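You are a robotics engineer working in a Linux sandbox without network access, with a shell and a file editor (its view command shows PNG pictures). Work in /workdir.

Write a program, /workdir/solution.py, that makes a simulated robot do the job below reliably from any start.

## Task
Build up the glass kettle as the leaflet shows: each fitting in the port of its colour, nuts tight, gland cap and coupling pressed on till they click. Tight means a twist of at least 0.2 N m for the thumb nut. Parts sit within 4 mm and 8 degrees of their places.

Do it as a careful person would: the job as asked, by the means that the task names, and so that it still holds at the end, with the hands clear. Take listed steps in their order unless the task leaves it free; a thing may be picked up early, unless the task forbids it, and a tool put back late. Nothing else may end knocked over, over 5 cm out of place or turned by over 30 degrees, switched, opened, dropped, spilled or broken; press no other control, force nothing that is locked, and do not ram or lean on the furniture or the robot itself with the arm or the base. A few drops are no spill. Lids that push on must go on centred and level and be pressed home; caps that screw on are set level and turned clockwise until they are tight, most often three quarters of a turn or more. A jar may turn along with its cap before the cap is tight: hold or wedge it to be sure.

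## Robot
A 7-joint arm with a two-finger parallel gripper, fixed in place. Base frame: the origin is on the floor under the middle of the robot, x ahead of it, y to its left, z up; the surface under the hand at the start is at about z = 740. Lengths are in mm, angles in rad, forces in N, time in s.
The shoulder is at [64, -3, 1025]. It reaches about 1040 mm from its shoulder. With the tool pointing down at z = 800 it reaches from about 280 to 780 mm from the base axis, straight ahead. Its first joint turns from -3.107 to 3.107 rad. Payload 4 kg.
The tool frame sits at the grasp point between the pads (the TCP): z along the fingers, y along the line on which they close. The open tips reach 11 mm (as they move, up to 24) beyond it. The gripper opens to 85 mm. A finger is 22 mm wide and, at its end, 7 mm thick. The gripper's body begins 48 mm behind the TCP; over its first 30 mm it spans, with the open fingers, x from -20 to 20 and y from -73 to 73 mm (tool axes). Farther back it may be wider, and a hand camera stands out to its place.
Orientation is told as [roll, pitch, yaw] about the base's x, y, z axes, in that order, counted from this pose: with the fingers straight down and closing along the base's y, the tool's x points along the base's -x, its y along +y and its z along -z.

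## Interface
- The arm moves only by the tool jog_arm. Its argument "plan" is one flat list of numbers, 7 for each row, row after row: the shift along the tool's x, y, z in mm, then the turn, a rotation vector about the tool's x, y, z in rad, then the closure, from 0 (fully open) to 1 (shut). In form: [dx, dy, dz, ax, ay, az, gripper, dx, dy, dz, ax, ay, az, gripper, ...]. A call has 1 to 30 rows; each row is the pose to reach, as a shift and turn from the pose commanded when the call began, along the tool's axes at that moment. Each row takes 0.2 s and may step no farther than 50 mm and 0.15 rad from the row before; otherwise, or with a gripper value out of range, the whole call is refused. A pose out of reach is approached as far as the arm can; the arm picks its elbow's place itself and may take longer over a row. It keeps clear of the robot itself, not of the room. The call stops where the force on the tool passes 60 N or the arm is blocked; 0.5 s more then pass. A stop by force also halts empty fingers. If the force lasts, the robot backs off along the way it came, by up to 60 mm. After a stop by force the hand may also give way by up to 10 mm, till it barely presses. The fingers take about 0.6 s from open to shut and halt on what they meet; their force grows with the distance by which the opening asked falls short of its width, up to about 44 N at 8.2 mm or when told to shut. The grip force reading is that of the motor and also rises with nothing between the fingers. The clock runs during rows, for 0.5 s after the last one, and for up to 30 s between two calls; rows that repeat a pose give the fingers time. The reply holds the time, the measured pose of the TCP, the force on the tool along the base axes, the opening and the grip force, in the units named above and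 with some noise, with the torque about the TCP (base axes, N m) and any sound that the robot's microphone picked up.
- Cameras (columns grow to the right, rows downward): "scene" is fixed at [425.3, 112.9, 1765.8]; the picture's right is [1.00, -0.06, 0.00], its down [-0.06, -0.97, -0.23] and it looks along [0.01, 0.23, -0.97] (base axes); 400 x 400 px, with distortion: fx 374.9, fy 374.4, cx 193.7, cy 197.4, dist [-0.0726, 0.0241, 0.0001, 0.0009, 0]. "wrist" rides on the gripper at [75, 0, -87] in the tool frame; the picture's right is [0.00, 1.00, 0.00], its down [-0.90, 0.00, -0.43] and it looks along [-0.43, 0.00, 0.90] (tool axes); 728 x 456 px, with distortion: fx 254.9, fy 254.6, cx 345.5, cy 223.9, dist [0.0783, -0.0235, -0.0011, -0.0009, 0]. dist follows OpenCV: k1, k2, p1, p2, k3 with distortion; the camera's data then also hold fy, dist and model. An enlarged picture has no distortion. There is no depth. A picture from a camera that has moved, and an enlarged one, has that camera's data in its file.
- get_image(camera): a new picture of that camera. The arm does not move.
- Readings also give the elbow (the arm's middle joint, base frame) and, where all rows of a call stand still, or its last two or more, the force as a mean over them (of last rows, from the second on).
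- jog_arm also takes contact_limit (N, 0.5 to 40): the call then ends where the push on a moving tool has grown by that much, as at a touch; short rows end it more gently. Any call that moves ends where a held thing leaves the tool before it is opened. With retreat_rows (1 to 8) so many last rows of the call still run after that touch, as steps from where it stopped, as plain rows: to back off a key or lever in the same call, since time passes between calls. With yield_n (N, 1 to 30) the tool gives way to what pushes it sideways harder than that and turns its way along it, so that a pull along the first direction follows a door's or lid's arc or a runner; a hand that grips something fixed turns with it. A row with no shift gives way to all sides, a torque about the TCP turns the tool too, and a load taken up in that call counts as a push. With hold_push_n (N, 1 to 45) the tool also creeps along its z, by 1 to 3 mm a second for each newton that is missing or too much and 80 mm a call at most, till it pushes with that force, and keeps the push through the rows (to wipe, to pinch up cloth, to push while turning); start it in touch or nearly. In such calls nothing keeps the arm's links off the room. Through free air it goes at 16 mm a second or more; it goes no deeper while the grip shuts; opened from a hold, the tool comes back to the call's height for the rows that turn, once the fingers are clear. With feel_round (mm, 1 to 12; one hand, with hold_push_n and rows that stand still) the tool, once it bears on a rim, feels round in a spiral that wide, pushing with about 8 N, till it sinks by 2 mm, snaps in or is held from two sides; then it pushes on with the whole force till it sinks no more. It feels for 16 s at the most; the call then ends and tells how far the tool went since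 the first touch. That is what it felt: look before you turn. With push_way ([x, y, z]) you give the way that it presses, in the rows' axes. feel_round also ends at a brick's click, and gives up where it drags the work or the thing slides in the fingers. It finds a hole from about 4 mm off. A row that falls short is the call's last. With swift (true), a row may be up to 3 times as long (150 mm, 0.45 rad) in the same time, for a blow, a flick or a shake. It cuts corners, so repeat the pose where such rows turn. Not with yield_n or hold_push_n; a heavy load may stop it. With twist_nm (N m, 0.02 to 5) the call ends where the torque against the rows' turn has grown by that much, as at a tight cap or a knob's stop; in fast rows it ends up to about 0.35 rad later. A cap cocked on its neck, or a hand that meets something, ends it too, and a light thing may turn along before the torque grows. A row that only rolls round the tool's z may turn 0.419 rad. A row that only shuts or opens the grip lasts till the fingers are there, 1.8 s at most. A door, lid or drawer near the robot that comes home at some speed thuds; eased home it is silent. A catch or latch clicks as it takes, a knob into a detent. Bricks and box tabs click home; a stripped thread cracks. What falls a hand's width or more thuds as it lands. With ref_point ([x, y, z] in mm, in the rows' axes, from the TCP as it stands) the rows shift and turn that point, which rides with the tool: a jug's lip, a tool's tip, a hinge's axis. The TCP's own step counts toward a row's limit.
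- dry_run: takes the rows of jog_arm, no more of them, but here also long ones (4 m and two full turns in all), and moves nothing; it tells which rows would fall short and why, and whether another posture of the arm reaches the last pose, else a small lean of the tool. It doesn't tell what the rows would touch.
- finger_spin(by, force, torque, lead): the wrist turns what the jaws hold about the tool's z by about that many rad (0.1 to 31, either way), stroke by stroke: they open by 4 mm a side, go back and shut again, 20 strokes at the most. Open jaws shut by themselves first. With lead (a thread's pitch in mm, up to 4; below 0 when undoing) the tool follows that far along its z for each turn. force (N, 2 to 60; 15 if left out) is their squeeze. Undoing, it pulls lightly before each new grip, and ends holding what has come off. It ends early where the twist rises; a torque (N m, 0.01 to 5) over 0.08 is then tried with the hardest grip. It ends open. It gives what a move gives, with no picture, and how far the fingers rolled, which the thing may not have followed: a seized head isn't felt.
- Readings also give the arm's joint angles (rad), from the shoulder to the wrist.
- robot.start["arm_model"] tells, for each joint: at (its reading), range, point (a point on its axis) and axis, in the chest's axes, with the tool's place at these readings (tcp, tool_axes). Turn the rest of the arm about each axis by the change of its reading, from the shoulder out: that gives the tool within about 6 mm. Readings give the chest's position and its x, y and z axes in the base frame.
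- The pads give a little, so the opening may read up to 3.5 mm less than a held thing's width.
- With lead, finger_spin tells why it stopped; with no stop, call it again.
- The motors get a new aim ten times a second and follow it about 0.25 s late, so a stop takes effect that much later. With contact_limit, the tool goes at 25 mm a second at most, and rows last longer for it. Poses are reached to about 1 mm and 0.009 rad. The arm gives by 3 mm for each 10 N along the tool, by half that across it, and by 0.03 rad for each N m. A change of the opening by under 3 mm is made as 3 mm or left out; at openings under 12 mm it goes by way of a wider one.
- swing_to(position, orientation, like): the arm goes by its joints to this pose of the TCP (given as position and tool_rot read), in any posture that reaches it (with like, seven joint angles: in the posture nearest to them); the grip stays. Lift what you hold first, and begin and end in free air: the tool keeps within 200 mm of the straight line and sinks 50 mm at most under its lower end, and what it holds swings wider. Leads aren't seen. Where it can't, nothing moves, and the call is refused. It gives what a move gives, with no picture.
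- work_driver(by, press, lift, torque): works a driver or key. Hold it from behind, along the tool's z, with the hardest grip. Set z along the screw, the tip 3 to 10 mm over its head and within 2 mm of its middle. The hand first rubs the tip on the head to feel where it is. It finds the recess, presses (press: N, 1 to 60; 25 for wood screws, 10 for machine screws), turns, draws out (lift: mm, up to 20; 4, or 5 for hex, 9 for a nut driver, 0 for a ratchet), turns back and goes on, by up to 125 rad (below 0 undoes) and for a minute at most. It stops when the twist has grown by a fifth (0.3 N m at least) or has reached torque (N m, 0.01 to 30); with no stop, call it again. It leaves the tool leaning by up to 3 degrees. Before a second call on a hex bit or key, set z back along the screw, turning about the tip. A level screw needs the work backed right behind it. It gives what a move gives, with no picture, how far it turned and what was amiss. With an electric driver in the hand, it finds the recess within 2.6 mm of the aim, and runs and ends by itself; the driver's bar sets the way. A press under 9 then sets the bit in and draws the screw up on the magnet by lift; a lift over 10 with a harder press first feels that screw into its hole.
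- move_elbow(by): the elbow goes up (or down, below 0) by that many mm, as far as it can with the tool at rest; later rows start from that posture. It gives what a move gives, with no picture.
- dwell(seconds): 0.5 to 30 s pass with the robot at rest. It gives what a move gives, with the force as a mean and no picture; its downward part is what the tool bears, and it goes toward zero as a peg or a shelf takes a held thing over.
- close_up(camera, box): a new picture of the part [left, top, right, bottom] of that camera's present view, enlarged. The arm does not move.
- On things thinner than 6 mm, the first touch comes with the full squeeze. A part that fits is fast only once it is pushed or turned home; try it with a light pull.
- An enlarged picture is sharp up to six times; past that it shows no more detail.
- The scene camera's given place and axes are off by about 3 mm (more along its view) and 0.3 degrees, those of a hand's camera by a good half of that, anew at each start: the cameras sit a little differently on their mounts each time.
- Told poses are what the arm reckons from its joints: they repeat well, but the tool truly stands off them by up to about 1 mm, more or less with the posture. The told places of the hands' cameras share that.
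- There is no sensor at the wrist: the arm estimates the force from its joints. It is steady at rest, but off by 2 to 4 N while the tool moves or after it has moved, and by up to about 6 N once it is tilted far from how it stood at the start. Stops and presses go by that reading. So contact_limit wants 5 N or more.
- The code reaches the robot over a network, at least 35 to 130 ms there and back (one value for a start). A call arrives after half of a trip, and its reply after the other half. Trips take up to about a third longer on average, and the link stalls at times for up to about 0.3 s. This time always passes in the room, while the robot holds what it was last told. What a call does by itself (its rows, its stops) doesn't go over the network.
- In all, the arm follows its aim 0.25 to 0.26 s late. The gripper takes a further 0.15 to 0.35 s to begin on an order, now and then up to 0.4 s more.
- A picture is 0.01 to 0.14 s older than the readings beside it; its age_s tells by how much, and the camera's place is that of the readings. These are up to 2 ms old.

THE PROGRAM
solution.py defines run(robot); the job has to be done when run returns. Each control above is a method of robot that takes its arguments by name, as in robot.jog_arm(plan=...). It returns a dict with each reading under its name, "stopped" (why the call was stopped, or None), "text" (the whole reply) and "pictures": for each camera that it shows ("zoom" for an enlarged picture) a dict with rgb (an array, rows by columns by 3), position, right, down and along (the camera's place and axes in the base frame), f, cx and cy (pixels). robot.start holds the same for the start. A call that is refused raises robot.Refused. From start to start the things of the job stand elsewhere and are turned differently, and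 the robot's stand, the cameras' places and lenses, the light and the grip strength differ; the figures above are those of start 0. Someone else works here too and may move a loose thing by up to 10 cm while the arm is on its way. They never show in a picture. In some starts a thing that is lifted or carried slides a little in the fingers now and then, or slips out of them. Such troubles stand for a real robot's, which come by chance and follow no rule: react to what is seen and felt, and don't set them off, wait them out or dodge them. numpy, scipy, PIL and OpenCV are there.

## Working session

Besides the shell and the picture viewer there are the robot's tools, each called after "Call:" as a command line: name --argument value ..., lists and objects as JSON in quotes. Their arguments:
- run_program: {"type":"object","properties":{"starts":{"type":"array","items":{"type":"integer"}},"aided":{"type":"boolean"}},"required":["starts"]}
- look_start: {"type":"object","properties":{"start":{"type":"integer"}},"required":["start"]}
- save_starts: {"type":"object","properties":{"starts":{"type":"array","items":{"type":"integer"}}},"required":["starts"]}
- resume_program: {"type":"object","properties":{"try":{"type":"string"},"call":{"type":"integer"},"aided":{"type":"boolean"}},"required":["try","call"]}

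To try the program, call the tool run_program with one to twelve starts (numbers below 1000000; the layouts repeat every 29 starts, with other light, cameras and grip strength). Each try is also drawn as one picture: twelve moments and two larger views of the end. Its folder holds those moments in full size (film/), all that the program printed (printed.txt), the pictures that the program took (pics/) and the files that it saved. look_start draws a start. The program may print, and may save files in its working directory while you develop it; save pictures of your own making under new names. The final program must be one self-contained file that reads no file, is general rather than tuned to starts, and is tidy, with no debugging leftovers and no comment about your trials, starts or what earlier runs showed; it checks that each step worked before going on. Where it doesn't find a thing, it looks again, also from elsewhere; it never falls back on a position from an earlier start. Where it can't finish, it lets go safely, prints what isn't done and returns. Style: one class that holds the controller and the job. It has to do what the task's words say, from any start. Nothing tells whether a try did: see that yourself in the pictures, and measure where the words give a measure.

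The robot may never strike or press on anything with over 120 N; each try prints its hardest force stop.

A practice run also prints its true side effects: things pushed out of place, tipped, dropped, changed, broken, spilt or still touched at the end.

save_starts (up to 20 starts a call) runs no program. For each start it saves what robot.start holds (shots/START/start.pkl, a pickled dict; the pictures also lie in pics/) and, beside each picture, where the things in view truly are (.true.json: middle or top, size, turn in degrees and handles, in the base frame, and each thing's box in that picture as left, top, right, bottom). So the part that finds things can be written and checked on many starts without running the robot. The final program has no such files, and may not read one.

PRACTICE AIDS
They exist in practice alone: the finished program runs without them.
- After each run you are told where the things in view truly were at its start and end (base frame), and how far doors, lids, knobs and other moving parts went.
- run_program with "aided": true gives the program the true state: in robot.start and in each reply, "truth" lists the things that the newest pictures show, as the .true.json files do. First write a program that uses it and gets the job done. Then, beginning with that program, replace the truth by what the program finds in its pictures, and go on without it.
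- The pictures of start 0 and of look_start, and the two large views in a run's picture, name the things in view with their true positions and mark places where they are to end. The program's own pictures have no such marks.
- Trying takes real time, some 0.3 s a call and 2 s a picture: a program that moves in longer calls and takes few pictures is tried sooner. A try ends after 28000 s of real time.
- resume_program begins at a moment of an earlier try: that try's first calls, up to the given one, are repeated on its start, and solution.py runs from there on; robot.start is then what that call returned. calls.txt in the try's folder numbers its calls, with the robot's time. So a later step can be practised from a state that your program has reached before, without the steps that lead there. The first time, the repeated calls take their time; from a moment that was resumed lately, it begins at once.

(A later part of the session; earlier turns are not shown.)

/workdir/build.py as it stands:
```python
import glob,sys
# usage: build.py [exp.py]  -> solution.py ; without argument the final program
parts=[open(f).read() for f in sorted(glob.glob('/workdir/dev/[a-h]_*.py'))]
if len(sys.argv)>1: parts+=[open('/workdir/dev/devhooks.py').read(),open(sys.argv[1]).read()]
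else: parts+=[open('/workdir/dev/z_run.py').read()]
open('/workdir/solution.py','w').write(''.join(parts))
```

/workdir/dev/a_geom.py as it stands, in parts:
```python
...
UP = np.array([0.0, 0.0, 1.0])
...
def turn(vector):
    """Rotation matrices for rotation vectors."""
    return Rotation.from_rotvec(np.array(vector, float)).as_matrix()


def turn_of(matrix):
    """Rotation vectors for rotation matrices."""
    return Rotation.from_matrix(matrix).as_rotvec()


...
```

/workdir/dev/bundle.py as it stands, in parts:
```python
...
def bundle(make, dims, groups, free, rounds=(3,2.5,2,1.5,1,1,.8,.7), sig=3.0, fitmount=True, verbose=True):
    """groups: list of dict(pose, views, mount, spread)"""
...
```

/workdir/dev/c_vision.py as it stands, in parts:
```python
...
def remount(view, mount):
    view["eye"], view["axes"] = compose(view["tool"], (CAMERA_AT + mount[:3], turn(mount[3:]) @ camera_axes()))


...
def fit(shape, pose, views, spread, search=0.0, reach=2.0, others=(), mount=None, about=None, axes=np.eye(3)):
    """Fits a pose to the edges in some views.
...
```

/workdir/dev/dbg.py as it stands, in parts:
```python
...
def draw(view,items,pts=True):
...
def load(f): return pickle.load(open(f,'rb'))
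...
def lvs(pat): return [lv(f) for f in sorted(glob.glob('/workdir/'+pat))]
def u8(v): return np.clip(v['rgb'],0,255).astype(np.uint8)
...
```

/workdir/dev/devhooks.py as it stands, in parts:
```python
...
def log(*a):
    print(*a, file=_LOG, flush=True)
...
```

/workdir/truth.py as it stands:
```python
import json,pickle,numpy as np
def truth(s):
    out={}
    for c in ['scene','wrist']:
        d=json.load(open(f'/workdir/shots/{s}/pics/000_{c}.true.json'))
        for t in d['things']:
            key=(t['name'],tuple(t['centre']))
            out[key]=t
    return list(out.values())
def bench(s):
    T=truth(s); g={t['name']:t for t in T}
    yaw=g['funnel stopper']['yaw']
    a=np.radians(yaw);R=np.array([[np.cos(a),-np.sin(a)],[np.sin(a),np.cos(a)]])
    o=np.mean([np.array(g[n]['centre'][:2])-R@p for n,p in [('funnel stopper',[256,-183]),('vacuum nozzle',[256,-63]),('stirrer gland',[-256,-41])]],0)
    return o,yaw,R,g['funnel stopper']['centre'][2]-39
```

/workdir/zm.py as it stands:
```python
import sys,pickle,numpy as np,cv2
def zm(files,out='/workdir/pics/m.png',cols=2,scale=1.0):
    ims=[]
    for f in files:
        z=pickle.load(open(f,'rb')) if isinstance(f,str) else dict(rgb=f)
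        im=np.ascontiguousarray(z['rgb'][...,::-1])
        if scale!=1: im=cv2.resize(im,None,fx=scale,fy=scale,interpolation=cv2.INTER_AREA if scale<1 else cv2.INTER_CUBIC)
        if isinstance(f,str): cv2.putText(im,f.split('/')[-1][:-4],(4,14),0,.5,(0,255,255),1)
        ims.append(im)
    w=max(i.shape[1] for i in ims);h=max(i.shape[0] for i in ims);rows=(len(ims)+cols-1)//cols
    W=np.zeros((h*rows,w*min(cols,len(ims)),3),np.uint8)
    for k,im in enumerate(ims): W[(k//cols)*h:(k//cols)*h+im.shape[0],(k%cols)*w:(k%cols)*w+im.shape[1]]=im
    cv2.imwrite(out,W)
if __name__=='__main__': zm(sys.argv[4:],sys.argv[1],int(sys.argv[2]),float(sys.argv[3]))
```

Call:
run_program --starts '[2,3,4,8,9,13,17,19,21,22,27,0]'

```text
start 2: the program ran to its end; ended at 65 s after 47 calls; force stops 0; side effects: none; picture: runs/010_start2/film.png
truly, at the start (base frame, mm): paddle stirrer middle [670.0, 13.0, 762.0], turned -153.0 degrees; seal ring middle [320.0, -231.0, 746.0], turned -91.0 degrees; head plate middle [338.0, 59.0, 762.0], turned 94.0 degrees; stirrer gland middle [462.0, 181.0, 817.0], turned -90.0 degrees; thermometer pocket middle [369.0, -85.0, 749.0], turned -110.0 degrees; stem thermometer middle [461.0, 281.0, 785.0], turned -102.0 degrees; dropping funnel middle [532.0, -231.0, 756.0], turned 150.0 degrees; funnel stopper middle [320.0, -331.0, 779.0], turned -90.0 degrees; coil condenser middle [647.0, -184.0, 803.0], turned -106.0 degrees; vacuum nozzle middle [440.0, -331.0, 788.0], turned -90.0 degrees; gland cap middle [570.0, 175.0, 747.0], turned -100.0 degrees; stirrer coupling middle [458.0, -215.0, 751.0], turned -20.0 degrees; thumb nut middle [475.0, 62.0, 748.0], turned -121.0 degrees; thumb nut middle [634.0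, -213.0, 748.0], turned -104.0 degrees; thumb nut middle [680.0, -10.0, 748.0], turned -138.0 degrees; glass kettle middle [503.0, -75.0, 810.0], turned -90.0 degrees
truly, at the end (base frame, mm): paddle stirrer middle [670.0, 13.0, 762.0], turned -153.0 degrees; seal ring middle [320.0, -231.0, 746.0], turned -91.0 degrees; head plate middle [338.0, 59.0, 762.0], turned 94.0 degrees; stirrer gland middle [462.0, 181.0, 817.0], turned -90.0 degrees; thermometer pocket middle [369.0, -85.0, 749.0], turned -110.0 degrees; stem thermometer middle [461.0, 281.0, 785.0], turned -102.0 degrees; dropping funnel middle [532.0, -231.0, 756.0], turned 150.0 degrees; funnel stopper middle [320.0, -331.0, 779.0], turned -90.0 degrees; coil condenser middle [647.0, -184.0, 803.0], turned -106.0 degrees; vacuum nozzle middle [440.0, -331.0, 788.0], turned -90.0 degrees; gland cap middle [570.0, 175.0, 747.0], turned -100.0 degrees; stirrer coupling middle [458.0, -215.0, 751.0], turned -20.0 degrees; thumb nut middle [475.0, 62.0, 748.0], turned -121.0 degrees; thumb nut middle [634.0, -213.0, 748.0], turned -104.0 degrees; thumb nut middle [680.0, -10.0, 748.0], turned -138.0 degrees; green plug middle [467.0, -457.0, 747.0], turned -77.0 degrees

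start 3: the program ran to its end; ended at 65 s after 45 calls; force stops 0; side effects: none; picture: runs/010_start3/film.png
truly, at the start (base frame, mm): paddle stirrer middle [500.0, 443.0, 761.0], turned 2.0 degrees; seal ring middle [523.0, 76.0, 746.0], turned -38.0 degrees; head plate middle [352.0, 255.0, 762.0], turned 139.0 degrees; stirrer gland middle [340.0, 455.0, 817.0], turned -45.0 degrees; thermometer pocket middle [500.0, 172.0, 754.0], turned -157.0 degrees; stem thermometer middle [471.0, 547.0, 750.0], turned 84.0 degrees; dropping funnel middle [741.0, 307.0, 757.0], turned -178.0 degrees; funnel stopper middle [602.0, -8.0, 779.0], turned -45.0 degrees; coil condenser middle [764.0, 17.0, 803.0], turned 53.0 degrees; vacuum nozzle middle [687.0, 77.0, 788.0], turned -45.0 degrees; gland cap middle [670.0, 430.0, 747.0], turned -89.0 degrees; stirrer coupling middle [699.0, 383.0, 751.0], turned 76.0 degrees; thumb nut middle [633.0, 396.0, 748.0], turned 137.0 degrees; thumb nut middle [662.0, 247.0, 748.0], turned 107.0 degrees; thumb nut middle [449.0, 186.0, 748.0], turned -92.0 degrees; glass kettle middle [550.0, 303.0, 810.0], turned -45.0 degrees
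truly, at the end (base frame, mm): paddle stirrer middle [500.0, 443.0, 761.0], turned 2.0 degrees; seal ring middle [523.0, 76.0, 746.0], turned -38.0 degrees; head plate middle [352.0, 255.0, 762.0], turned 139.0 degrees; stirrer gland middle [340.0, 455.0, 817.0], turned -45.0 degrees; thermometer pocket middle [500.0, 172.0, 754.0], turned -157.0 degrees; stem thermometer middle [471.0, 547.0, 750.0], turned 84.0 degrees; dropping funnel middle [741.0, 307.0, 757.0], turned -178.0 degrees; funnel stopper middle [602.0, -8.0, 779.0], turned -45.0 degrees; coil condenser middle [764.0, 17.0, 803.0], turned 53.0 degrees; vacuum nozzle middle [687.0, 77.0, 788.0], turned -45.0 degrees; gland cap middle [670.0, 430.0, 747.0], turned -89.0 degrees; stirrer coupling middle [699.0, 383.0, 751.0], turned 76.0 degrees; thumb nut middle [633.0, 396.0, 748.0], turned 137.0 degrees; thumb nut middle [662.0, 247.0, 748.0], turned 107.0 degrees; thumb nut middle [449.0, 186.0, 748.0], turned -92.0 degrees; green plug middle [795.0, 7.0, 747.0], turned -32.0 degrees

start 4: the program ran to its end; ended at 65 s after 45 calls; force stops 0; side effects: none; picture: runs/010_start4/film.png
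truly, at the start (base frame, mm): paddle stirrer middle [647.0, 381.0, 755.0], turned -138.0 degrees; seal ring middle [527.0, 69.0, 746.0], turned -36.0 degrees; head plate middle [328.0, 252.0, 762.0], turned 55.0 degrees; stirrer gland middle [340.0, 455.0, 817.0], turned -45.0 degrees; thermometer pocket middle [421.0, 410.0, 749.0], turned 51.0 degrees; stem thermometer middle [494.0, 493.0, 750.0], turned -12.0 degrees; dropping funnel middle [798.0, 215.0, 757.0], turned 9.0 degrees; funnel stopper middle [602.0, -8.0, 779.0], turned -45.0 degrees; coil condenser middle [670.0, 289.0, 757.0], turned 30.0 degrees; vacuum nozzle middle [687.0, 77.0, 788.0], turned -45.0 degrees; gland cap middle [704.0, 281.0, 747.0], turned 137.0 degrees; stirrer coupling middle [395.0, 153.0, 751.0], turned -96.0 degrees; thumb nut middle [461.0, 217.0, 748.0], turned 124.0 degrees; thumb nut middle [647.0, 168.0, 748.0], turned -51.0 degrees; thumb nut middle [758.0, 70.0, 748.0], turned -120.0 degrees; glass kettle middle [550.0, 303.0, 810.0], turned -45.0 degrees
truly, at the end (base frame, mm): paddle stirrer middle [647.0, 381.0, 755.0], turned -138.0 degrees; seal ring middle [527.0, 69.0, 746.0], turned -36.0 degrees; head plate middle [328.0, 252.0, 762.0], turned 55.0 degrees; stirrer gland middle [340.0, 455.0, 817.0], turned -45.0 degrees; thermometer pocket middle [421.0, 410.0, 749.0], turned 51.0 degrees; stem thermometer middle [494.0, 493.0, 750.0], turned -12.0 degrees; dropping funnel middle [798.0, 215.0, 757.0], turned 9.0 degrees; funnel stopper middle [602.0, -8.0, 779.0], turned -45.0 degrees; coil condenser middle [670.0, 289.0, 756.0], turned 32.0 degrees; vacuum nozzle middle [687.0, 77.0, 788.0], turned -45.0 degrees; gland cap middle [705.0, 283.0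, 747.0], turned 137.0 degrees; stirrer coupling middle [395.0, 153.0, 751.0], turned -96.0 degrees; thumb nut middle [461.0, 217.0, 748.0], turned 124.0 degrees; thumb nut middle [647.0, 168.0, 748.0], turned -51.0 degrees; thumb nut middle [758.0, 70.0, 748.0], turned -120.0 degrees; green plug middle [795.0, 7.0, 747.0], turned -32.0 degrees

start 8: the program ran to its end; ended at 62 s after 42 calls; force stops 0; side effects: none; picture: runs/010_start8/film.png
truly, at the start (base frame, mm): paddle stirrer middle [539.0, -339.0, 755.0], turned 47.0 degrees; seal ring middle [63.0, -408.0, 746.0], turned 50.0 degrees; head plate middle [245.0, -232.0, 762.0], turned 48.0 degrees; stirrer gland middle [419.0, -234.0, 817.0], turned -135.0 degrees; thermometer pocket middle [332.0, -146.0, 790.0], turned -135.0 degrees; stem thermometer middle [301.0, -90.0, 750.0], turned -105.0 degrees; dropping funnel middle [105.0, -675.0, 758.0], turned 106.0 degrees; funnel stopper middle [-43.0, -496.0, 779.0], turned -135.0 degrees; coil condenser middle [371.0, -526.0, 803.0], turned 140.0 degrees; vacuum nozzle middle [42.0, -581.0, 788.0], turned -135.0 degrees; gland cap middle [410.0, -470.0, 747.0], turned -153.0 degrees; stirrer coupling middle [134.0, -318.0, 751.0], turned -47.0 degrees; thumb nut middle [367.0, -330.0, 748.0], turned 161.0 degrees; thumb nut middle [312.0, -589.0, 748.0], turned 93.0 degrees; thumb nut middle [39.0, -698.0, 748.0], turned -76.0 degrees; glass kettle middle [267.0, -444.0, 810.0], turned -135.0 degrees
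truly, at the end (base frame, mm): paddle stirrer middle [539.0, -339.0, 755.0], turned 47.0 degrees; seal ring middle [63.0, -408.0, 746.0], turned 50.0 degrees; head plate middle [245.0, -232.0, 762.0], turned 48.0 degrees; stirrer gland middle [419.0, -234.0, 817.0], turned -135.0 degrees; thermometer pocket middle [332.0, -146.0, 790.0], turned -135.0 degrees; stem thermometer middle [301.0, -90.0, 750.0], turned -105.0 degrees; dropping funnel middle [105.0, -675.0, 758.0], turned 106.0 degrees; funnel stopper middle [-43.0, -496.0, 779.0], turned -135.0 degrees; coil condenser middle [371.0, -526.0, 803.0], turned 140.0 degrees; vacuum nozzle middle [42.0, -581.0, 788.0], turned -135.0 degrees; gland cap middle [410.0, -470.0, 747.0], turned -153.0 degrees; stirrer coupling middle [134.0, -318.0, 751.0], turned -47.0 degrees; thumb nut middle [367.0, -330.0, 748.0], turned 161.0 degrees; thumb nut middle [312.0, -589.0, 748.0], turned 93.0 degrees; thumb nut middle [39.0, -698.0, 748.0], turned -76.0 degrees; green plug middle [-29.0, -689.0, 747.0], turned -122.0 degrees

start 9: the program ran to its end; ended at 67 s after 43 calls; force stops 0; side effects: none; picture: runs/010_start9/film.png
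truly, at the start (base frame, mm): paddle stirrer middle [426.0, 549.0, 755.0], turned -141.0 degrees; seal ring middle [483.0, 53.0, 746.0], turned -25.0 degrees; head plate middle [280.0, 229.0, 762.0], turned -152.0 degrees; stirrer gland middle [305.0, 419.0, 817.0], turned -45.0 degrees; thermometer pocket middle [344.0, 543.0, 749.0], turned -136.0 degrees; stem thermometer middle [405.0, 412.0, 750.0], turned 15.0 degrees; dropping funnel middle [676.0, 233.0, 757.0], turned 157.0 degrees; funnel stopper middle [566.0, -43.0, 779.0], turned -45.0 degrees; coil condenser middle [449.0, 61.0, 803.0], turned -59.0 degrees; vacuum nozzle middle [651.0, 42.0, 788.0], turned -45.0 degrees; gland cap middle [617.0, 383.0, 747.0], turned -176.0 degrees; stirrer coupling middle [577.0, -107.0, 751.0], turned 146.0 degrees; thumb nut middle [606.0, 97.0, 748.0], turned -25.0 degrees; thumb nut middle [792.0, 57.0, 748.0], turned 6.0 degrees; thumb nut middle [502.0, 438.0, 748.0], turned -120.0 degrees; glass kettle middle [515.0, 267.0, 810.0], turned -45.0 degrees
truly, at the end (base frame, mm): paddle stirrer middle [426.0, 549.0, 755.0], turned -141.0 degrees; seal ring middle [483.0, 53.0, 746.0], turned -25.0 degrees; head plate middle [280.0, 229.0, 762.0], turned -152.0 degrees; stirrer gland middle [305.0, 419.0, 817.0], turned -45.0 degrees; thermometer pocket middle [344.0, 543.0, 749.0], turned -136.0 degrees; stem thermometer middle [405.0, 412.0, 750.0], turned 15.0 degrees; dropping funnel middle [676.0, 233.0, 757.0], turned 157.0 degrees; funnel stopper middle [566.0, -43.0, 779.0], turned -45.0 degrees; coil condenser middle [449.0, 61.0, 803.0], turned -59.0 degrees; vacuum nozzle middle [651.0, 42.0, 788.0], turned -45.0 degrees; gland cap middle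 [617.0, 383.0, 747.0], turned -176.0 degrees; stirrer coupling middle [577.0, -107.0, 751.0], turned 146.0 degrees; thumb nut middle [606.0, 97.0, 748.0], turned -25.0 degrees; thumb nut middle [792.0, 57.0, 748.0], turned 6.0 degrees; thumb nut middle [502.0, 438.0, 748.0], turned -120.0 degrees; green plug middle [760.0, -29.0, 747.0], turned -32.0 degrees

start 13: the program ran to its end; ended at 65 s after 43 calls; force stops 0; side effects: none; picture: runs/010_start13/film.png
truly, at the start (base frame, mm): paddle stirrer middle [475.0, 463.0, 763.0], turned 145.0 degrees; seal ring middle [503.0, 8.0, 746.0], turned 117.0 degrees; head plate middle [316.0, 252.0, 762.0], turned 135.0 degrees; stirrer gland middle [305.0, 419.0, 817.0], turned -45.0 degrees; thermometer pocket middle [181.0, 292.0, 749.0], turned 1.0 degrees; stem thermometer middle [435.0, 547.0, 750.0], turned 135.0 degrees; dropping funnel middle [674.0, 171.0, 757.0], turned -1.0 degrees; funnel stopper middle [566.0, -43.0, 779.0], turned -45.0 degrees; coil condenser middle [654.0, -51.0, 803.0], turned 39.0 degrees; vacuum nozzle middle [651.0, 42.0, 788.0], turned -45.0 degrees; gland cap middle [590.0, 442.0, 747.0], turned -58.0 degrees; stirrer coupling middle [451.0, 142.0, 751.0], turned 22.0 degrees; thumb nut middle [366.0, 441.0, 748.0], turned 54.0 degrees; thumb nut middle [686.0, 295.0, 748.0], turned 78.0 degrees; thumb nut middle [346.0, 366.0, 748.0], turned 50.0 degrees; collar nut middle [257.0, 535.0, 753.0], turned -45.0 degrees
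truly, at the end (base frame, mm): paddle stirrer middle [475.0, 463.0, 763.0], turned 145.0 degrees; seal ring middle [503.0, 8.0, 746.0], turned 117.0 degrees; head plate middle [316.0, 252.0, 762.0], turned 135.0 degrees; stirrer gland middle [305.0, 419.0, 817.0], turned -45.0 degrees; stem thermometer middle [435.0, 547.0, 750.0], turned 135.0 degrees; dropping funnel middle [674.0, 171.0, 757.0], turned -1.0 degrees; funnel stopper middle [566.0, -43.0, 779.0], turned -45.0 degrees; coil condenser middle [654.0, -51.0, 803.0], turned 39.0 degrees; vacuum nozzle middle [651.0, 42.0, 788.0], turned -45.0 degrees; gland cap middle [590.0, 442.0, 747.0], turned -58.0 degrees; stirrer coupling middle [451.0, 142.0, 751.0], turned 22.0 degrees; thumb nut middle [366.0, 441.0, 748.0], turned 54.0 degrees; thumb nut middle [686.0, 295.0, 748.0], turned 78.0 degrees; thumb nut middle [346.0, 366.0, 748.0], turned 50.0 degrees; green plug middle [760.0, -29.0, 747.0], turned -32.0 degrees; red plug middle [719.0, -52.0, 747.0], turned -48.0 degrees

start 17: the program ran to its end; ended at 65 s after 47 calls; force stops 0; side effects: none; picture: runs/010_start17/film.png
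truly, at the start (base frame, mm): paddle stirrer middle [253.0, 554.0, 755.0], turned -135.0 degrees; seal ring middle [378.0, 153.0, 746.0], turned 125.0 degrees; head plate middle [188.0, 315.0, 762.0], turned 109.0 degrees; stirrer gland middle [199.0, 525.0, 817.0], turned -45.0 degrees; thermometer pocket middle [259.0, 450.0, 749.0], turned -81.0 degrees; stem thermometer middle [409.0, 686.0, 750.0], turned -136.0 degrees; dropping funnel middle [687.0, 240.0, 757.0], turned -34.0 degrees; funnel stopper middle [460.0, 63.0, 779.0], turned -45.0 degrees; coil condenser middle [404.0, 155.0, 768.0], turned -51.0 degrees; vacuum nozzle middle [545.0, 148.0, 788.0], turned -45.0 degrees; gland cap middle [557.0, 328.0, 747.0], turned -31.0 degrees; stirrer coupling middle [480.0, 11.0, 751.0], turned 23.0 degrees; thumb nut middle [517.0, 296.0, 748.0], turned 120.0 degrees; thumb nut middle [596.0, 280.0, 748.0], turned -179.0 degrees; thumb nut middle [540.0, 470.0, 748.0], turned 148.0 degrees; blue plug middle [550.0, -10.0, 747.0], turned -38.0 degrees
truly, at the end (base frame, mm): paddle stirrer middle [253.0, 554.0, 755.0], turned -135.0 degrees; seal ring middle [378.0, 153.0, 746.0], turned 125.0 degrees; head plate middle [188.0, 315.0, 762.0], turned 109.0 degrees; stirrer gland middle [199.0, 525.0, 817.0], turned -45.0 degrees; thermometer pocket middle [259.0, 450.0, 749.0], turned -81.0 degrees; stem thermometer middle [409.0, 686.0, 750.0], turned -136.0 degrees; dropping funnel middle [687.0, 240.0, 757.0], turned -34.0 degrees; funnel stopper middle [460.0, 63.0, 779.0], turned -45.0 degrees; coil condenser middle [404.0, 155.0, 768.0], turned -51.0 degrees; vacuum nozzle middle [545.0, 148.0, 788.0], turned -45.0 degrees; gland cap middle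 [557.0, 328.0, 747.0], turned -31.0 degrees; stirrer coupling middle [480.0, 11.0, 751.0], turned 23.0 degrees; thumb nut middle [517.0, 296.0, 748.0], turned 120.0 degrees; thumb nut middle [596.0, 280.0, 748.0], turned -179.0 degrees; thumb nut middle [540.0, 470.0, 748.0], turned 148.0 degrees; green plug middle [654.0, 77.0, 747.0], turned -32.0 degrees

start 19: the program ran to its end; ended at 66 s after 45 calls; force stops 0; side effects: none; picture: runs/010_start19/film.png
truly, at the start (base frame, mm): paddle stirrer middle [452.0, 554.0, 764.0], turned 66.0 degrees; seal ring middle [731.0, 159.0, 747.0], turned 126.0 degrees; head plate middle [316.0, 236.0, 762.0], turned 141.0 degrees; stirrer gland middle [305.0, 419.0, 817.0], turned -45.0 degrees; thermometer pocket middle [360.0, 380.0, 749.0], turned 151.0 degrees; stem thermometer middle [635.0, 359.0, 750.0], turned 88.0 degrees; dropping funnel middle [561.0, 21.0, 757.0], turned 152.0 degrees; funnel stopper middle [566.0, -43.0, 779.0], turned -45.0 degrees; coil condenser middle [640.0, 180.0, 803.0], turned 162.0 degrees; vacuum nozzle middle [651.0, 42.0, 788.0], turned -45.0 degrees; gland cap middle [499.0, 415.0, 747.0], turned -34.0 degrees; stirrer coupling middle [518.0, -9.0, 751.0], turned 154.0 degrees; thumb nut middle [487.0, 85.0, 748.0], turned -136.0 degrees; thumb nut middle [663.0, 252.0, 748.0], turned 108.0 degrees; thumb nut middle [425.0, 341.0, 748.0], turned -149.0 degrees; collar nut middle [257.0, 535.0, 753.0], turned -45.0 degrees
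truly, at the end (base frame, mm): paddle stirrer middle [452.0, 554.0, 764.0], turned 66.0 degrees; seal ring middle [731.0, 159.0, 747.0], turned 126.0 degrees; head plate middle [316.0, 236.0, 762.0], turned 141.0 degrees; stirrer gland middle [305.0, 419.0, 817.0], turned -45.0 degrees; thermometer pocket middle [360.0, 380.0, 749.0], turned 151.0 degrees; stem thermometer middle [635.0, 359.0, 750.0], turned 88.0 degrees; dropping funnel middle [561.0, 21.0, 757.0], turned 152.0 degrees; funnel stopper middle [566.0, -43.0, 779.0], turned -45.0 degrees; coil condenser middle [640.0, 180.0, 803.0], turned 162.0 degrees; vacuum nozzle middle [651.0, 42.0, 788.0], turned -45.0 degrees; gland cap middle [499.0, 415.0, 747.0], turned -34.0 degrees; stirrer coupling middle [518.0, -9.0, 751.0], turned 154.0 degrees; thumb nut middle [487.0, 85.0, 748.0], turned -136.0 degrees; thumb nut middle [663.0, 252.0, 748.0], turned 108.0 degrees; thumb nut middle [425.0, 341.0, 748.0], turned -149.0 degrees; green plug middle [760.0, -29.0, 747.0], turned -32.0 degrees

start 21: the program ran to its end; ended at 64 s after 45 calls; force stops 0; side effects: none; picture: runs/010_start21/film.png
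truly, at the start (base frame, mm): paddle stirrer middle [359.0, 603.0, 755.0], turned 57.0 degrees; seal ring middle [475.0, 141.0, 746.0], turned -135.0 degrees; head plate middle [280.0, 311.0, 762.0], turned 43.0 degrees; stirrer gland middle [269.0, 525.0, 817.0], turned -45.0 degrees; thermometer pocket middle [149.0, 372.0, 749.0], turned 25.0 degrees; stem thermometer middle [177.0, 466.0, 789.0], turned 160.0 degrees; dropping funnel middle [645.0, 305.0, 757.0], turned 176.0 degrees; funnel stopper middle [531.0, 63.0, 779.0], turned -45.0 degrees; coil condenser middle [591.0, 189.0, 803.0], turned 139.0 degrees; vacuum nozzle middle [616.0, 148.0, 788.0], turned -45.0 degrees; gland cap middle [348.0, 553.0, 747.0], turned -97.0 degrees; stirrer coupling middle [424.0, 227.0, 751.0], turned -105.0 degrees; thumb nut middle [372.0, 430.0, 748.0], turned -42.0 degrees; thumb nut middle [368.0, 167.0, 748.0], turned -147.0 degrees; thumb nut middle [429.0, 613.0, 748.0], turned 48.0 degrees; collar nut middle [136.0, 627.0, 753.0], turned -45.0 degrees
truly, at the end (base frame, mm): paddle stirrer middle [359.0, 603.0, 755.0], turned 57.0 degrees; seal ring middle [475.0, 141.0, 746.0], turned -135.0 degrees; head plate middle [280.0, 311.0, 762.0], turned 43.0 degrees; thermometer pocket middle [149.0, 372.0, 749.0], turned 25.0 degrees; dropping funnel middle [645.0, 305.0, 757.0], turned 176.0 degrees; funnel stopper middle [531.0, 63.0, 779.0], turned -45.0 degrees; coil condenser middle [591.0, 189.0, 803.0], turned 139.0 degrees; vacuum nozzle middle [616.0, 148.0, 788.0], turned -45.0 degrees; gland cap middle [348.0, 553.0, 747.0], turned -97.0 degrees; stirrer coupling middle [424.0, 227.0, 751.0], turned -105.0 degrees; thumb nut middle [372.0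, 430.0, 748.0], turned -42.0 degrees; thumb nut middle [368.0, 167.0, 748.0], turned -147.0 degrees; thumb nut middle [429.0, 613.0, 748.0], turned 48.0 degrees; green plug middle [724.0, 77.0, 747.0], turned -32.0 degrees; red plug middle [684.0, 54.0, 747.0], turned -48.0 degrees; white plug middle [652.0, 22.0, 747.0], turned -26.0 degrees

start 22: the program ran to its end; ended at 64 s after 44 calls; force stops 0; side effects: none; picture: runs/010_start22/film.png
truly, at the start (base frame, mm): paddle stirrer middle [689.0, 321.0, 755.0], turned 163.0 degrees; seal ring middle [475.0, 115.0, 746.0], turned -84.0 degrees; head plate middle [297.0, 318.0, 762.0], turned 140.0 degrees; stirrer gland middle [305.0, 490.0, 817.0], turned -45.0 degrees; thermometer pocket middle [217.0, 402.0, 790.0], turned -45.0 degrees; stem thermometer middle [421.0, 494.0, 750.0], turned 156.0 degrees; dropping funnel middle [594.0, 216.0, 757.0], turned 38.0 degrees; funnel stopper middle [566.0, 28.0, 779.0], turned -45.0 degrees; coil condenser middle [512.0, 73.0, 815.0], turned 60.0 degrees; vacuum nozzle middle [651.0, 112.0, 788.0], turned -45.0 degrees; gland cap middle [169.0, 361.0, 747.0], turned -72.0 degrees; stirrer coupling middle [488.0, 542.0, 751.0], turned 135.0 degrees; thumb nut middle [588.0, 485.0, 748.0], turned 35.0 degrees; thumb nut middle [405.0, 232.0, 748.0], turned -173.0 degrees; thumb nut middle [811.0, 275.0, 748.0], turned -71.0 degrees; collar nut middle [172.0, 592.0, 753.0], turned -45.0 degrees
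truly, at the end (base frame, mm): paddle stirrer middle [689.0, 321.0, 755.0], turned 163.0 degrees; seal ring middle [475.0, 115.0, 746.0], turned -84.0 degrees; head plate middle [297.0, 318.0, 762.0], turned 140.0 degrees; stirrer gland middle [305.0, 490.0, 817.0], turned -45.0 degrees; thermometer pocket middle [217.0, 402.0, 790.0], turned -45.0 degrees; stem thermometer middle [421.0, 494.0, 750.0], turned 156.0 degrees; dropping funnel middle [594.0, 216.0, 757.0], turned 38.0 degrees; funnel stopper middle [566.0, 28.0, 779.0], turned -45.0 degrees; coil condenser middle [512.0, 73.0, 815.0], turned 60.0 degrees; vacuum nozzle middle [651.0, 112.0, 788.0], turned -45.0 degrees; gland cap middle [169.0, 361.0, 747.0], turned -72.0 degrees; stirrer coupling middle [488.0, 542.0, 751.0], turned 135.0 degrees; thumb nut middle [588.0, 485.0, 748.0], turned 35.0 degrees; thumb nut middle [405.0, 232.0, 748.0], turned -173.0 degrees; thumb nut middle [811.0, 275.0, 748.0], turned -71.0 degrees; green plug middle [760.0, 42.0, 747.0], turned -32.0 degrees

start 27: the program ran to its end; ended at 66 s after 43 calls; force stops 0; side effects: none; picture: runs/010_start27/film.png
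truly, at the start (base frame, mm): paddle stirrer middle [406.0, 612.0, 755.0], turned -22.0 degrees; seal ring middle [416.0, 110.0, 746.0], turned -147.0 degrees; head plate middle [221.0, 284.0, 762.0], turned -156.0 degrees; stirrer gland middle [234.0, 490.0, 817.0], turned -45.0 degrees; thermometer pocket middle [362.0, 444.0, 749.0], turned -148.0 degrees; stem thermometer middle [327.0, 640.0, 750.0], turned -52.0 degrees; dropping funnel middle [491.0, -42.0, 757.0], turned 92.0 degrees; funnel stopper middle [496.0, 28.0, 779.0], turned -45.0 degrees; coil condenser middle [439.0, 214.0, 796.0], turned 161.0 degrees; vacuum nozzle middle [581.0, 112.0, 788.0], turned -45.0 degrees; gland cap middle [400.0, 516.0, 747.0], turned 32.0 degrees; stirrer coupling middle [584.0, 321.0, 751.0], turned 127.0 degrees; thumb nut middle [526.0, 194.0, 748.0], turned -84.0 degrees; thumb nut middle [606.0, 245.0, 748.0], turned 42.0 degrees; thumb nut middle [633.0, 396.0, 748.0], turned -161.0 degrees; collar nut middle [186.0, 606.0, 753.0], turned -45.0 degrees
truly, at the end (base frame, mm): paddle stirrer middle [406.0, 612.0, 755.0], turned -22.0 degrees; seal ring middle [416.0, 110.0, 746.0], turned -147.0 degrees; head plate middle [221.0, 284.0, 762.0], turned -156.0 degrees; stirrer gland middle [234.0, 490.0, 817.0], turned -45.0 degrees; thermometer pocket middle [362.0, 444.0, 749.0], turned -148.0 degrees; stem thermometer middle [327.0, 640.0, 750.0], turned -52.0 degrees; dropping funnel middle [491.0, -42.0, 757.0], turned 92.0 degrees; funnel stopper middle [496.0, 28.0, 779.0], turned -45.0 degrees; coil condenser middle [439.0, 214.0, 796.0], turned 161.0 degrees; vacuum nozzle middle [581.0, 112.0, 788.0], turned -45.0 degrees; gland cap middle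 [400.0, 516.0, 747.0], turned 32.0 degrees; stirrer coupling middle [584.0, 321.0, 751.0], turned 127.0 degrees; thumb nut middle [526.0, 194.0, 748.0], turned -84.0 degrees; thumb nut middle [606.0, 245.0, 748.0], turned 42.0 degrees; thumb nut middle [633.0, 396.0, 748.0], turned -161.0 degrees; green plug middle [689.0, 42.0, 747.0], turned -32.0 degrees

start 0: the program ran to its end; ended at 69 s after 47 calls; force stops 0; side effects: none; picture: runs/010_start0/film.png
truly, at the start (base frame, mm): paddle stirrer middle [551.0, 563.0, 755.0], turned 75.0 degrees; seal ring middle [414.0, 166.0, 746.0], turned -135.0 degrees; head plate middle [232.0, 379.0, 762.0], turned 129.0 degrees; stirrer gland middle [234.0, 561.0, 817.0], turned -45.0 degrees; thermometer pocket middle [321.0, 484.0, 749.0], turned 158.0 degrees; stem thermometer middle [352.0, 291.0, 750.0], turned -25.0 degrees; dropping funnel middle [671.0, 237.0, 757.0], turned -165.0 degrees; funnel stopper middle [496.0, 98.0, 779.0], turned -45.0 degrees; coil condenser middle [595.0, 101.0, 803.0], turned -172.0 degrees; vacuum nozzle middle [581.0, 183.0, 788.0], turned -45.0 degrees; gland cap middle [376.0, 631.0, 747.0], turned -59.0 degrees; stirrer coupling middle [561.0, 363.0, 751.0], turned -20.0 degrees; thumb nut middle [538.0, 275.0, 748.0], turned 6.0 degrees; thumb nut middle [621.0, 389.0, 748.0], turned -8.0 degrees; thumb nut middle [404.0, 545.0, 748.0], turned 23.0 degrees; glass kettle middle [444.0, 409.0, 810.0], turned -45.0 degrees
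truly, at the end (base frame, mm): paddle stirrer middle [551.0, 563.0, 755.0], turned 75.0 degrees; seal ring middle [414.0, 166.0, 746.0], turned -135.0 degrees; head plate middle [232.0, 379.0, 762.0], turned 129.0 degrees; stirrer gland middle [234.0, 561.0, 817.0], turned -45.0 degrees; thermometer pocket middle [321.0, 484.0, 749.0], turned 158.0 degrees; stem thermometer middle [352.0, 291.0, 750.0], turned -25.0 degrees; dropping funnel middle [671.0, 237.0, 757.0], turned -165.0 degrees; funnel stopper middle [496.0, 98.0, 779.0], turned -45.0 degrees; coil condenser middle [595.0, 101.0, 803.0], turned -172.0 degrees; vacuum nozzle middle [581.0, 183.0, 788.0], turned -45.0 degrees; gland cap middle [376.0, 631.0, 747.0], turned -59.0 degrees; stirrer coupling middle [561.0, 363.0, 751.0], turned -20.0 degrees; thumb nut middle [538.0, 275.0, 748.0], turned 6.0 degrees; thumb nut middle [621.0, 389.0, 748.0], turned -8.0 degrees; thumb nut middle [404.0, 545.0, 748.0], turned 23.0 degrees; green plug middle [689.0, 113.0, 747.0], turned -32.0 degrees
```

```bash
cd /workdir
for s in 0 2 3 4 8 9 13 17 19 21 22 27; do grep -h '^kettle' runs/010_start$s/log.txt; done; grep -v pic runs/010_start0/log.txt | grep -A2 -B1 move_ | cut -c1-200 | head -12; grep -h 'pull [1-9]' runs/010_start0/log.txt | tr '\n' ';'; tail -2 runs/010_start0/log.txt | cut -c1-100; python3 - <<'E'
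exec(open('/workdir/dev/dbg.py').read())
zm([u8(v) for v in lvs('runs/010_start2/v*survey.pkl')],cols=3,scale=.7)
E
```

```text
kettle [443.93 408.93 740.04] [ -0.    -0.05 -44.86] 0.7323096188006567 [2.29 1.32 0.82] [ 0.47  0.74 -2.8 ]
kettle [502.92 -75.32 739.84] [ -0.09   0.02 -90.16] 0.728476832001509 [-1.26 -0.42  3.64] [-2.19  1.05 -2.14]
kettle [550.34 301.88 739.57] [ -0.01   0.17 -45.09] 0.735305175862579 [ 1.95  0.44 -2.47] [-1.87 -2.87  0.41]
kettle [550.45 303.51 739.19] [  0.02  -0.03 -44.9 ] 0.7408094961581506 [ 0.68  0.4  -1.81] [ 1.82 -3.07  1.62]
kettle [ 266.06 -442.6   743.05] [   0.02    0.27 -134.93] 0.7050684915410478 [ 1.66 -1.65 -1.49] [ 2.53 -4.69  1.43]
kettle [516.16 268.16 738.86] [  0.25  -0.02 -44.23] 0.6445453366123056 [0.76 0.39 2.28] [  1.4   -4.76 -21.93]
kettle [514.16 267.24 740.18] [ -0.09   0.24 -45.15] 0.7595246057984831 [ 1.12  0.77 -2.14] [-0.4   0.35  3.13]
kettle [408.73 373.73 740.24] [  0.04   0.03 -44.98] 0.7893392653056422 [ 1.27 -0.94 -2.78] [ 3.36 -1.2  -0.5 ]
kettle [514.96 266.14 740.29] [ -0.06   0.03 -45.11] 0.7629596308249026 [-0.64  0.77  0.93] [-1.92 -2.55  1.79]
kettle [479.68 374.06 740.35] [  0.12   0.08 -44.87] 0.7917640095383603 [-0.66 -0.17 -0.08] [-2.43 -6.09 -2.57]
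kettle [515.45 336.96 740.29] [ -0.08  -0.04 -45.04] 0.7879151285935682 [ 0.07  0.49 -1.78] [-0.12 -0.85 -2.13]
kettle [444.81 337.79 739.81] [ -0.05  -0.1  -45.33] 0.6821250997622454 [-0.34  0.4   0.22] [ 0.62 -3.85  4.79]
dq [ 0.24  0.02  0.49  0.01 -0.29  0.03  0.19] err [ 0.  -0.1  0.2] [-1.51  4.21 -4.19]
  #2 t6 r4 move_ 0 {'by': 100.0} p [444.0, 403.9, 1010.4] [0.0, -0.002, -2.333] f [0.2, -0.2, -0.8] [-0.08, 0.08, 0.12] w 85.2 0.1 q [ 0.96  0.63  0.3   1.1  -0.18  1.44  0.12]  {'out of reach, approa
dq [ 0.15  0.01  0.3   0.   -0.18  0.01  0.12] err [ 0.  -0.1  0.4]
first [441.1  408.19 740.98] [ 0.   -0.   -0.79] 0.7282461834388576 1.7094216346740723
--
dq [ 0.35  0.06  0.73  0.02 -0.44  0.07  0.3 ] err [-0.    0.31  0.02] [-1.11 -2.6   4.63]
  #5 t14 r12 move_ 0 {'by': 100.0} p [440.9, 408.4, 1010.6] [-0.002, 0.002, 1.958] f [-0.3, -0.6, -1.1] [-0.15, -0.07, 0.0] w 85.2 0.0 q [ 1.    0.64  0.36  1.1  -0.21  1.44 -1.86]  {'out of reach, ap
dq [ 0.18  0.01  0.36  0.01 -0.21  0.01  0.15] err [-0.2   0.21 -0.38]
  #7 t20 r17 jog_a 30  p [440.9, 408.0, 1009.9] [0.0, 0.002, -0.892] f [-0.9, -0.3, -0.6] [-0.12, -0.15, -0.07] w 85.2 0.1 q [ 0.61  0.67 -0.43  1.08  0.26  1.45  1.26]  
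--
dq [-0.27  0.06 -0.56 -0.01  0.35  0.04 -0.23] err [ 0.2  -0.59 -0.08] [ 2.54  1.24 -2.19]
  #9 t23 r19 move_ 0 {'by': 100.0} p [441.3, 407.6, 1011.1] [0.002, 0.0, -0.333] f [-0.3, -0.1, -0.1] [-0.11, -0.11, -0.16] w 85.2 0.1 q [ 0.61  0.67 -0.44  1.08  0.27  1.45  1.81]  {'out of reach, ap
pull 1 -300 120;  #47 pic [147, 48, 546, 298]
pull 0 300 120
```

View /workdir/pics/m.png

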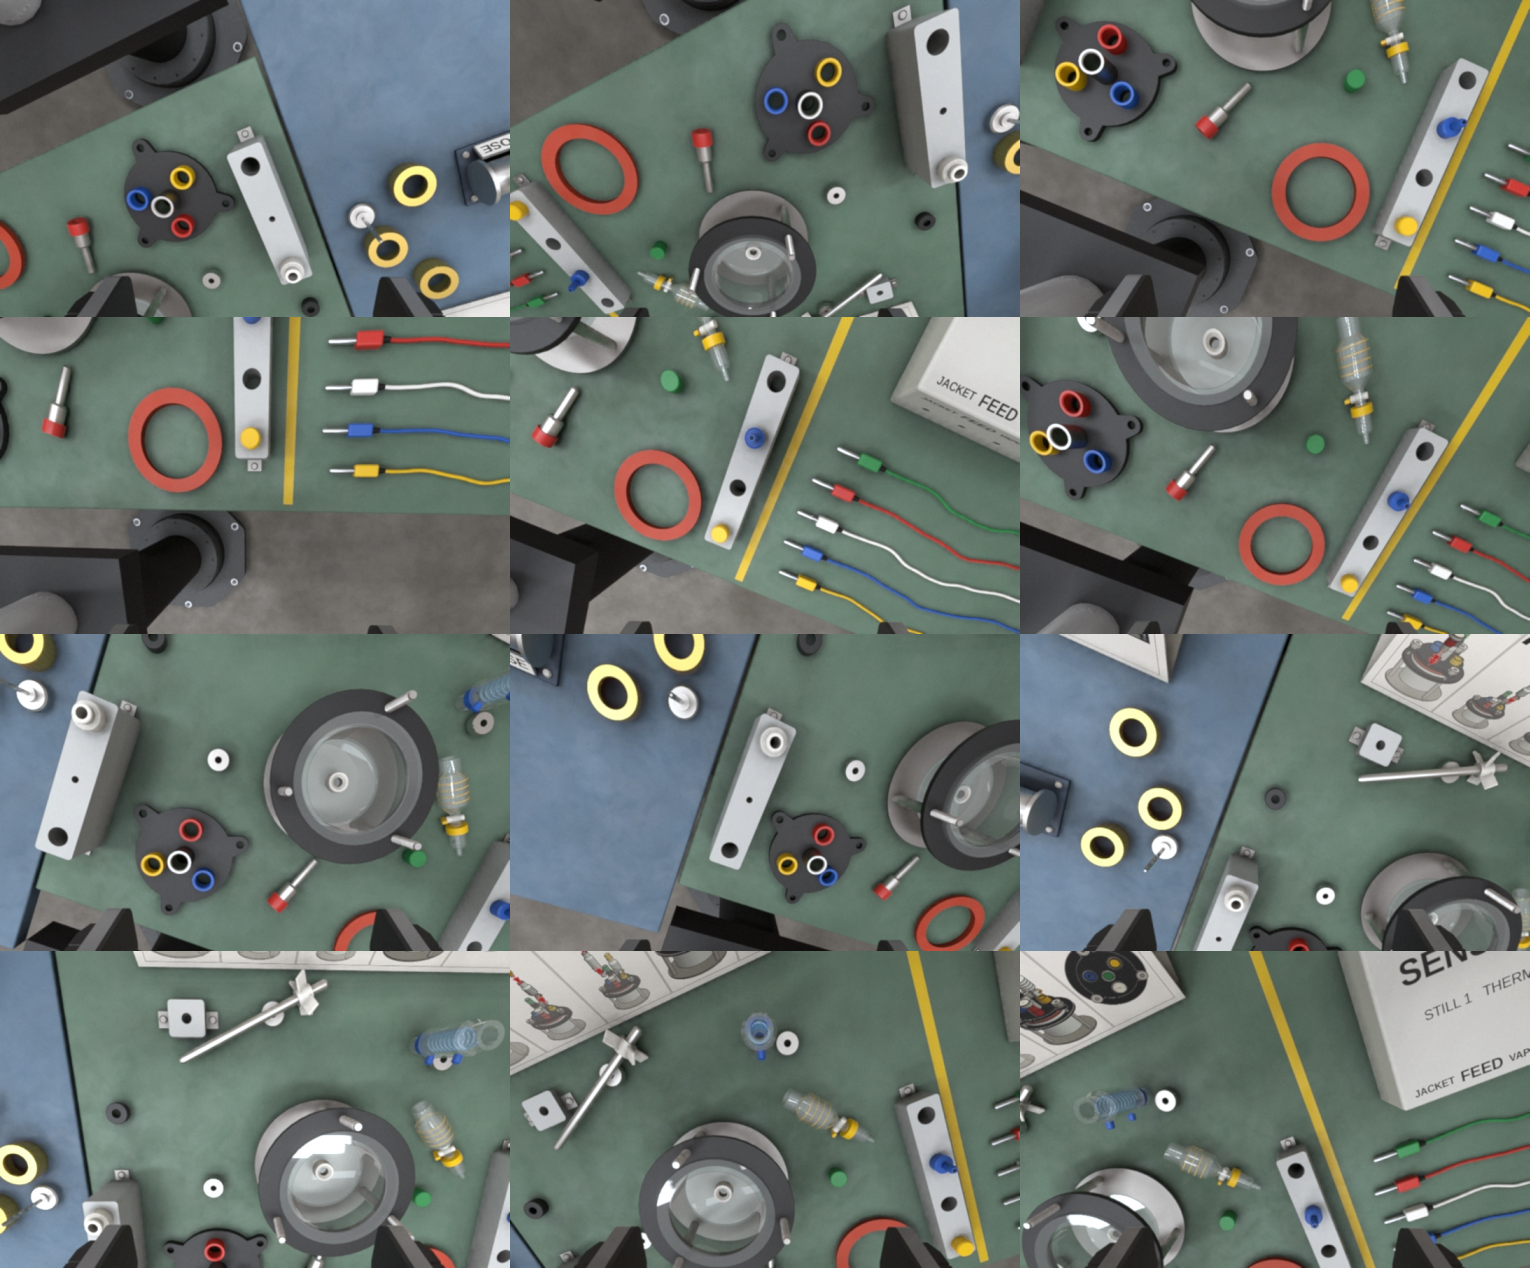

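```bash
cd /workdir && cat > dev/t3.py <<'E'
exec(open('/workdir/dev/dbg.py').read())
ims=[]
for s in (8,9,27):
    vs=lvs(f'runs/010_start{s}/v*_kettle.pkl'); K=load(f'runs/010_start{s}/kettle.pkl')
    o,yaw,R,z=bench(s); print(s,o,yaw, [l for l in open(f'runs/010_start{s}/log.txt') if l.startswith('first')])
    for v in vs: remount(v,K['mount'])
    ims+=[draw(vs[i],[('kettle',K['pose'])]) for i in (0,3,5)]
    for v in vs: remount(v,np.zeros(6))
    mount=np.zeros(6)
    pose,sup=fit('kettle',(np.r_[o,740],turn(UP*np.radians(yaw))),vs,[5,5,.5,.003,.003,.03],reach=5,mount=mount)
    for i in range(3):
        print(pose[0],turn_of(pose[1])*57.3,round(sup,2),mount[:3],mount[3:]*1e3)
        pose,sup=fit('kettle',pose,vs,[5,5,.5,.003,.003,.03],reach=3,mount=mount)
zm(ims,cols=3,scale=.75)
E
python3 dev/t3.py
```

```text
8 [ 267.32  -444.307] -135.0 ['first [ 263.56 -443.57  741.07] [-0.    0.   -2.35] 0.7783281062893757 1.118945598602295\n']
[ 266.062 -442.623  742.854] [   0.011    0.244 -134.969] 0.7 [ 1.676 -1.792 -1.231] [ 1.9   -4.822  1.662]
[ 266.053 -442.603  742.983] [   0.012    0.26  -134.952] 0.71 [ 1.659 -1.71  -1.393] [ 2.266 -4.723  1.504]
[ 266.053 -442.602  742.987] [   0.012    0.26  -134.95 ] 0.71 [ 1.66  -1.705 -1.397] [ 2.291 -4.724  1.48 ]
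9 [514.64 267.32] -45.0 ['first [515.7  269.73 740.64] [ 0.    0.   -0.79] 0.7870665028357954 2.374931573867798\n']
[516.115 268.087 739.006] [  0.215   0.001 -44.352] 0.65 [0.548 0.247 1.992] [  0.211  -3.926 -19.76 ]
[516.14  268.128 738.864] [  0.238  -0.012 -44.291] 0.65 [0.707 0.323 2.242] [  0.843  -4.564 -20.933]
[516.143 268.131 738.855] [  0.24   -0.014 -44.287] 0.65 [0.711 0.332 2.255] [  0.891  -4.582 -20.983]
27 [444.307 337.986] -45.0 ['first [446.07 338.87 739.83] [ 0.   -0.   -0.79] 0.7201649449565862 1.1043550968170166\n']
[444.747 337.778 739.794] [ -0.079  -0.076 -45.359] 0.68 [-0.792  0.328 -0.009] [ 0.303 -2.032  4.998]
[444.769 337.769 739.792] [ -0.08   -0.085 -45.341] 0.68 [-0.611  0.398  0.099] [ 0.579 -2.774  4.89 ]
[444.772 337.771 739.791] [ -0.078  -0.087 -45.342] 0.68 [-0.602  0.39   0.105] [ 0.554 -2.81   4.878]
```

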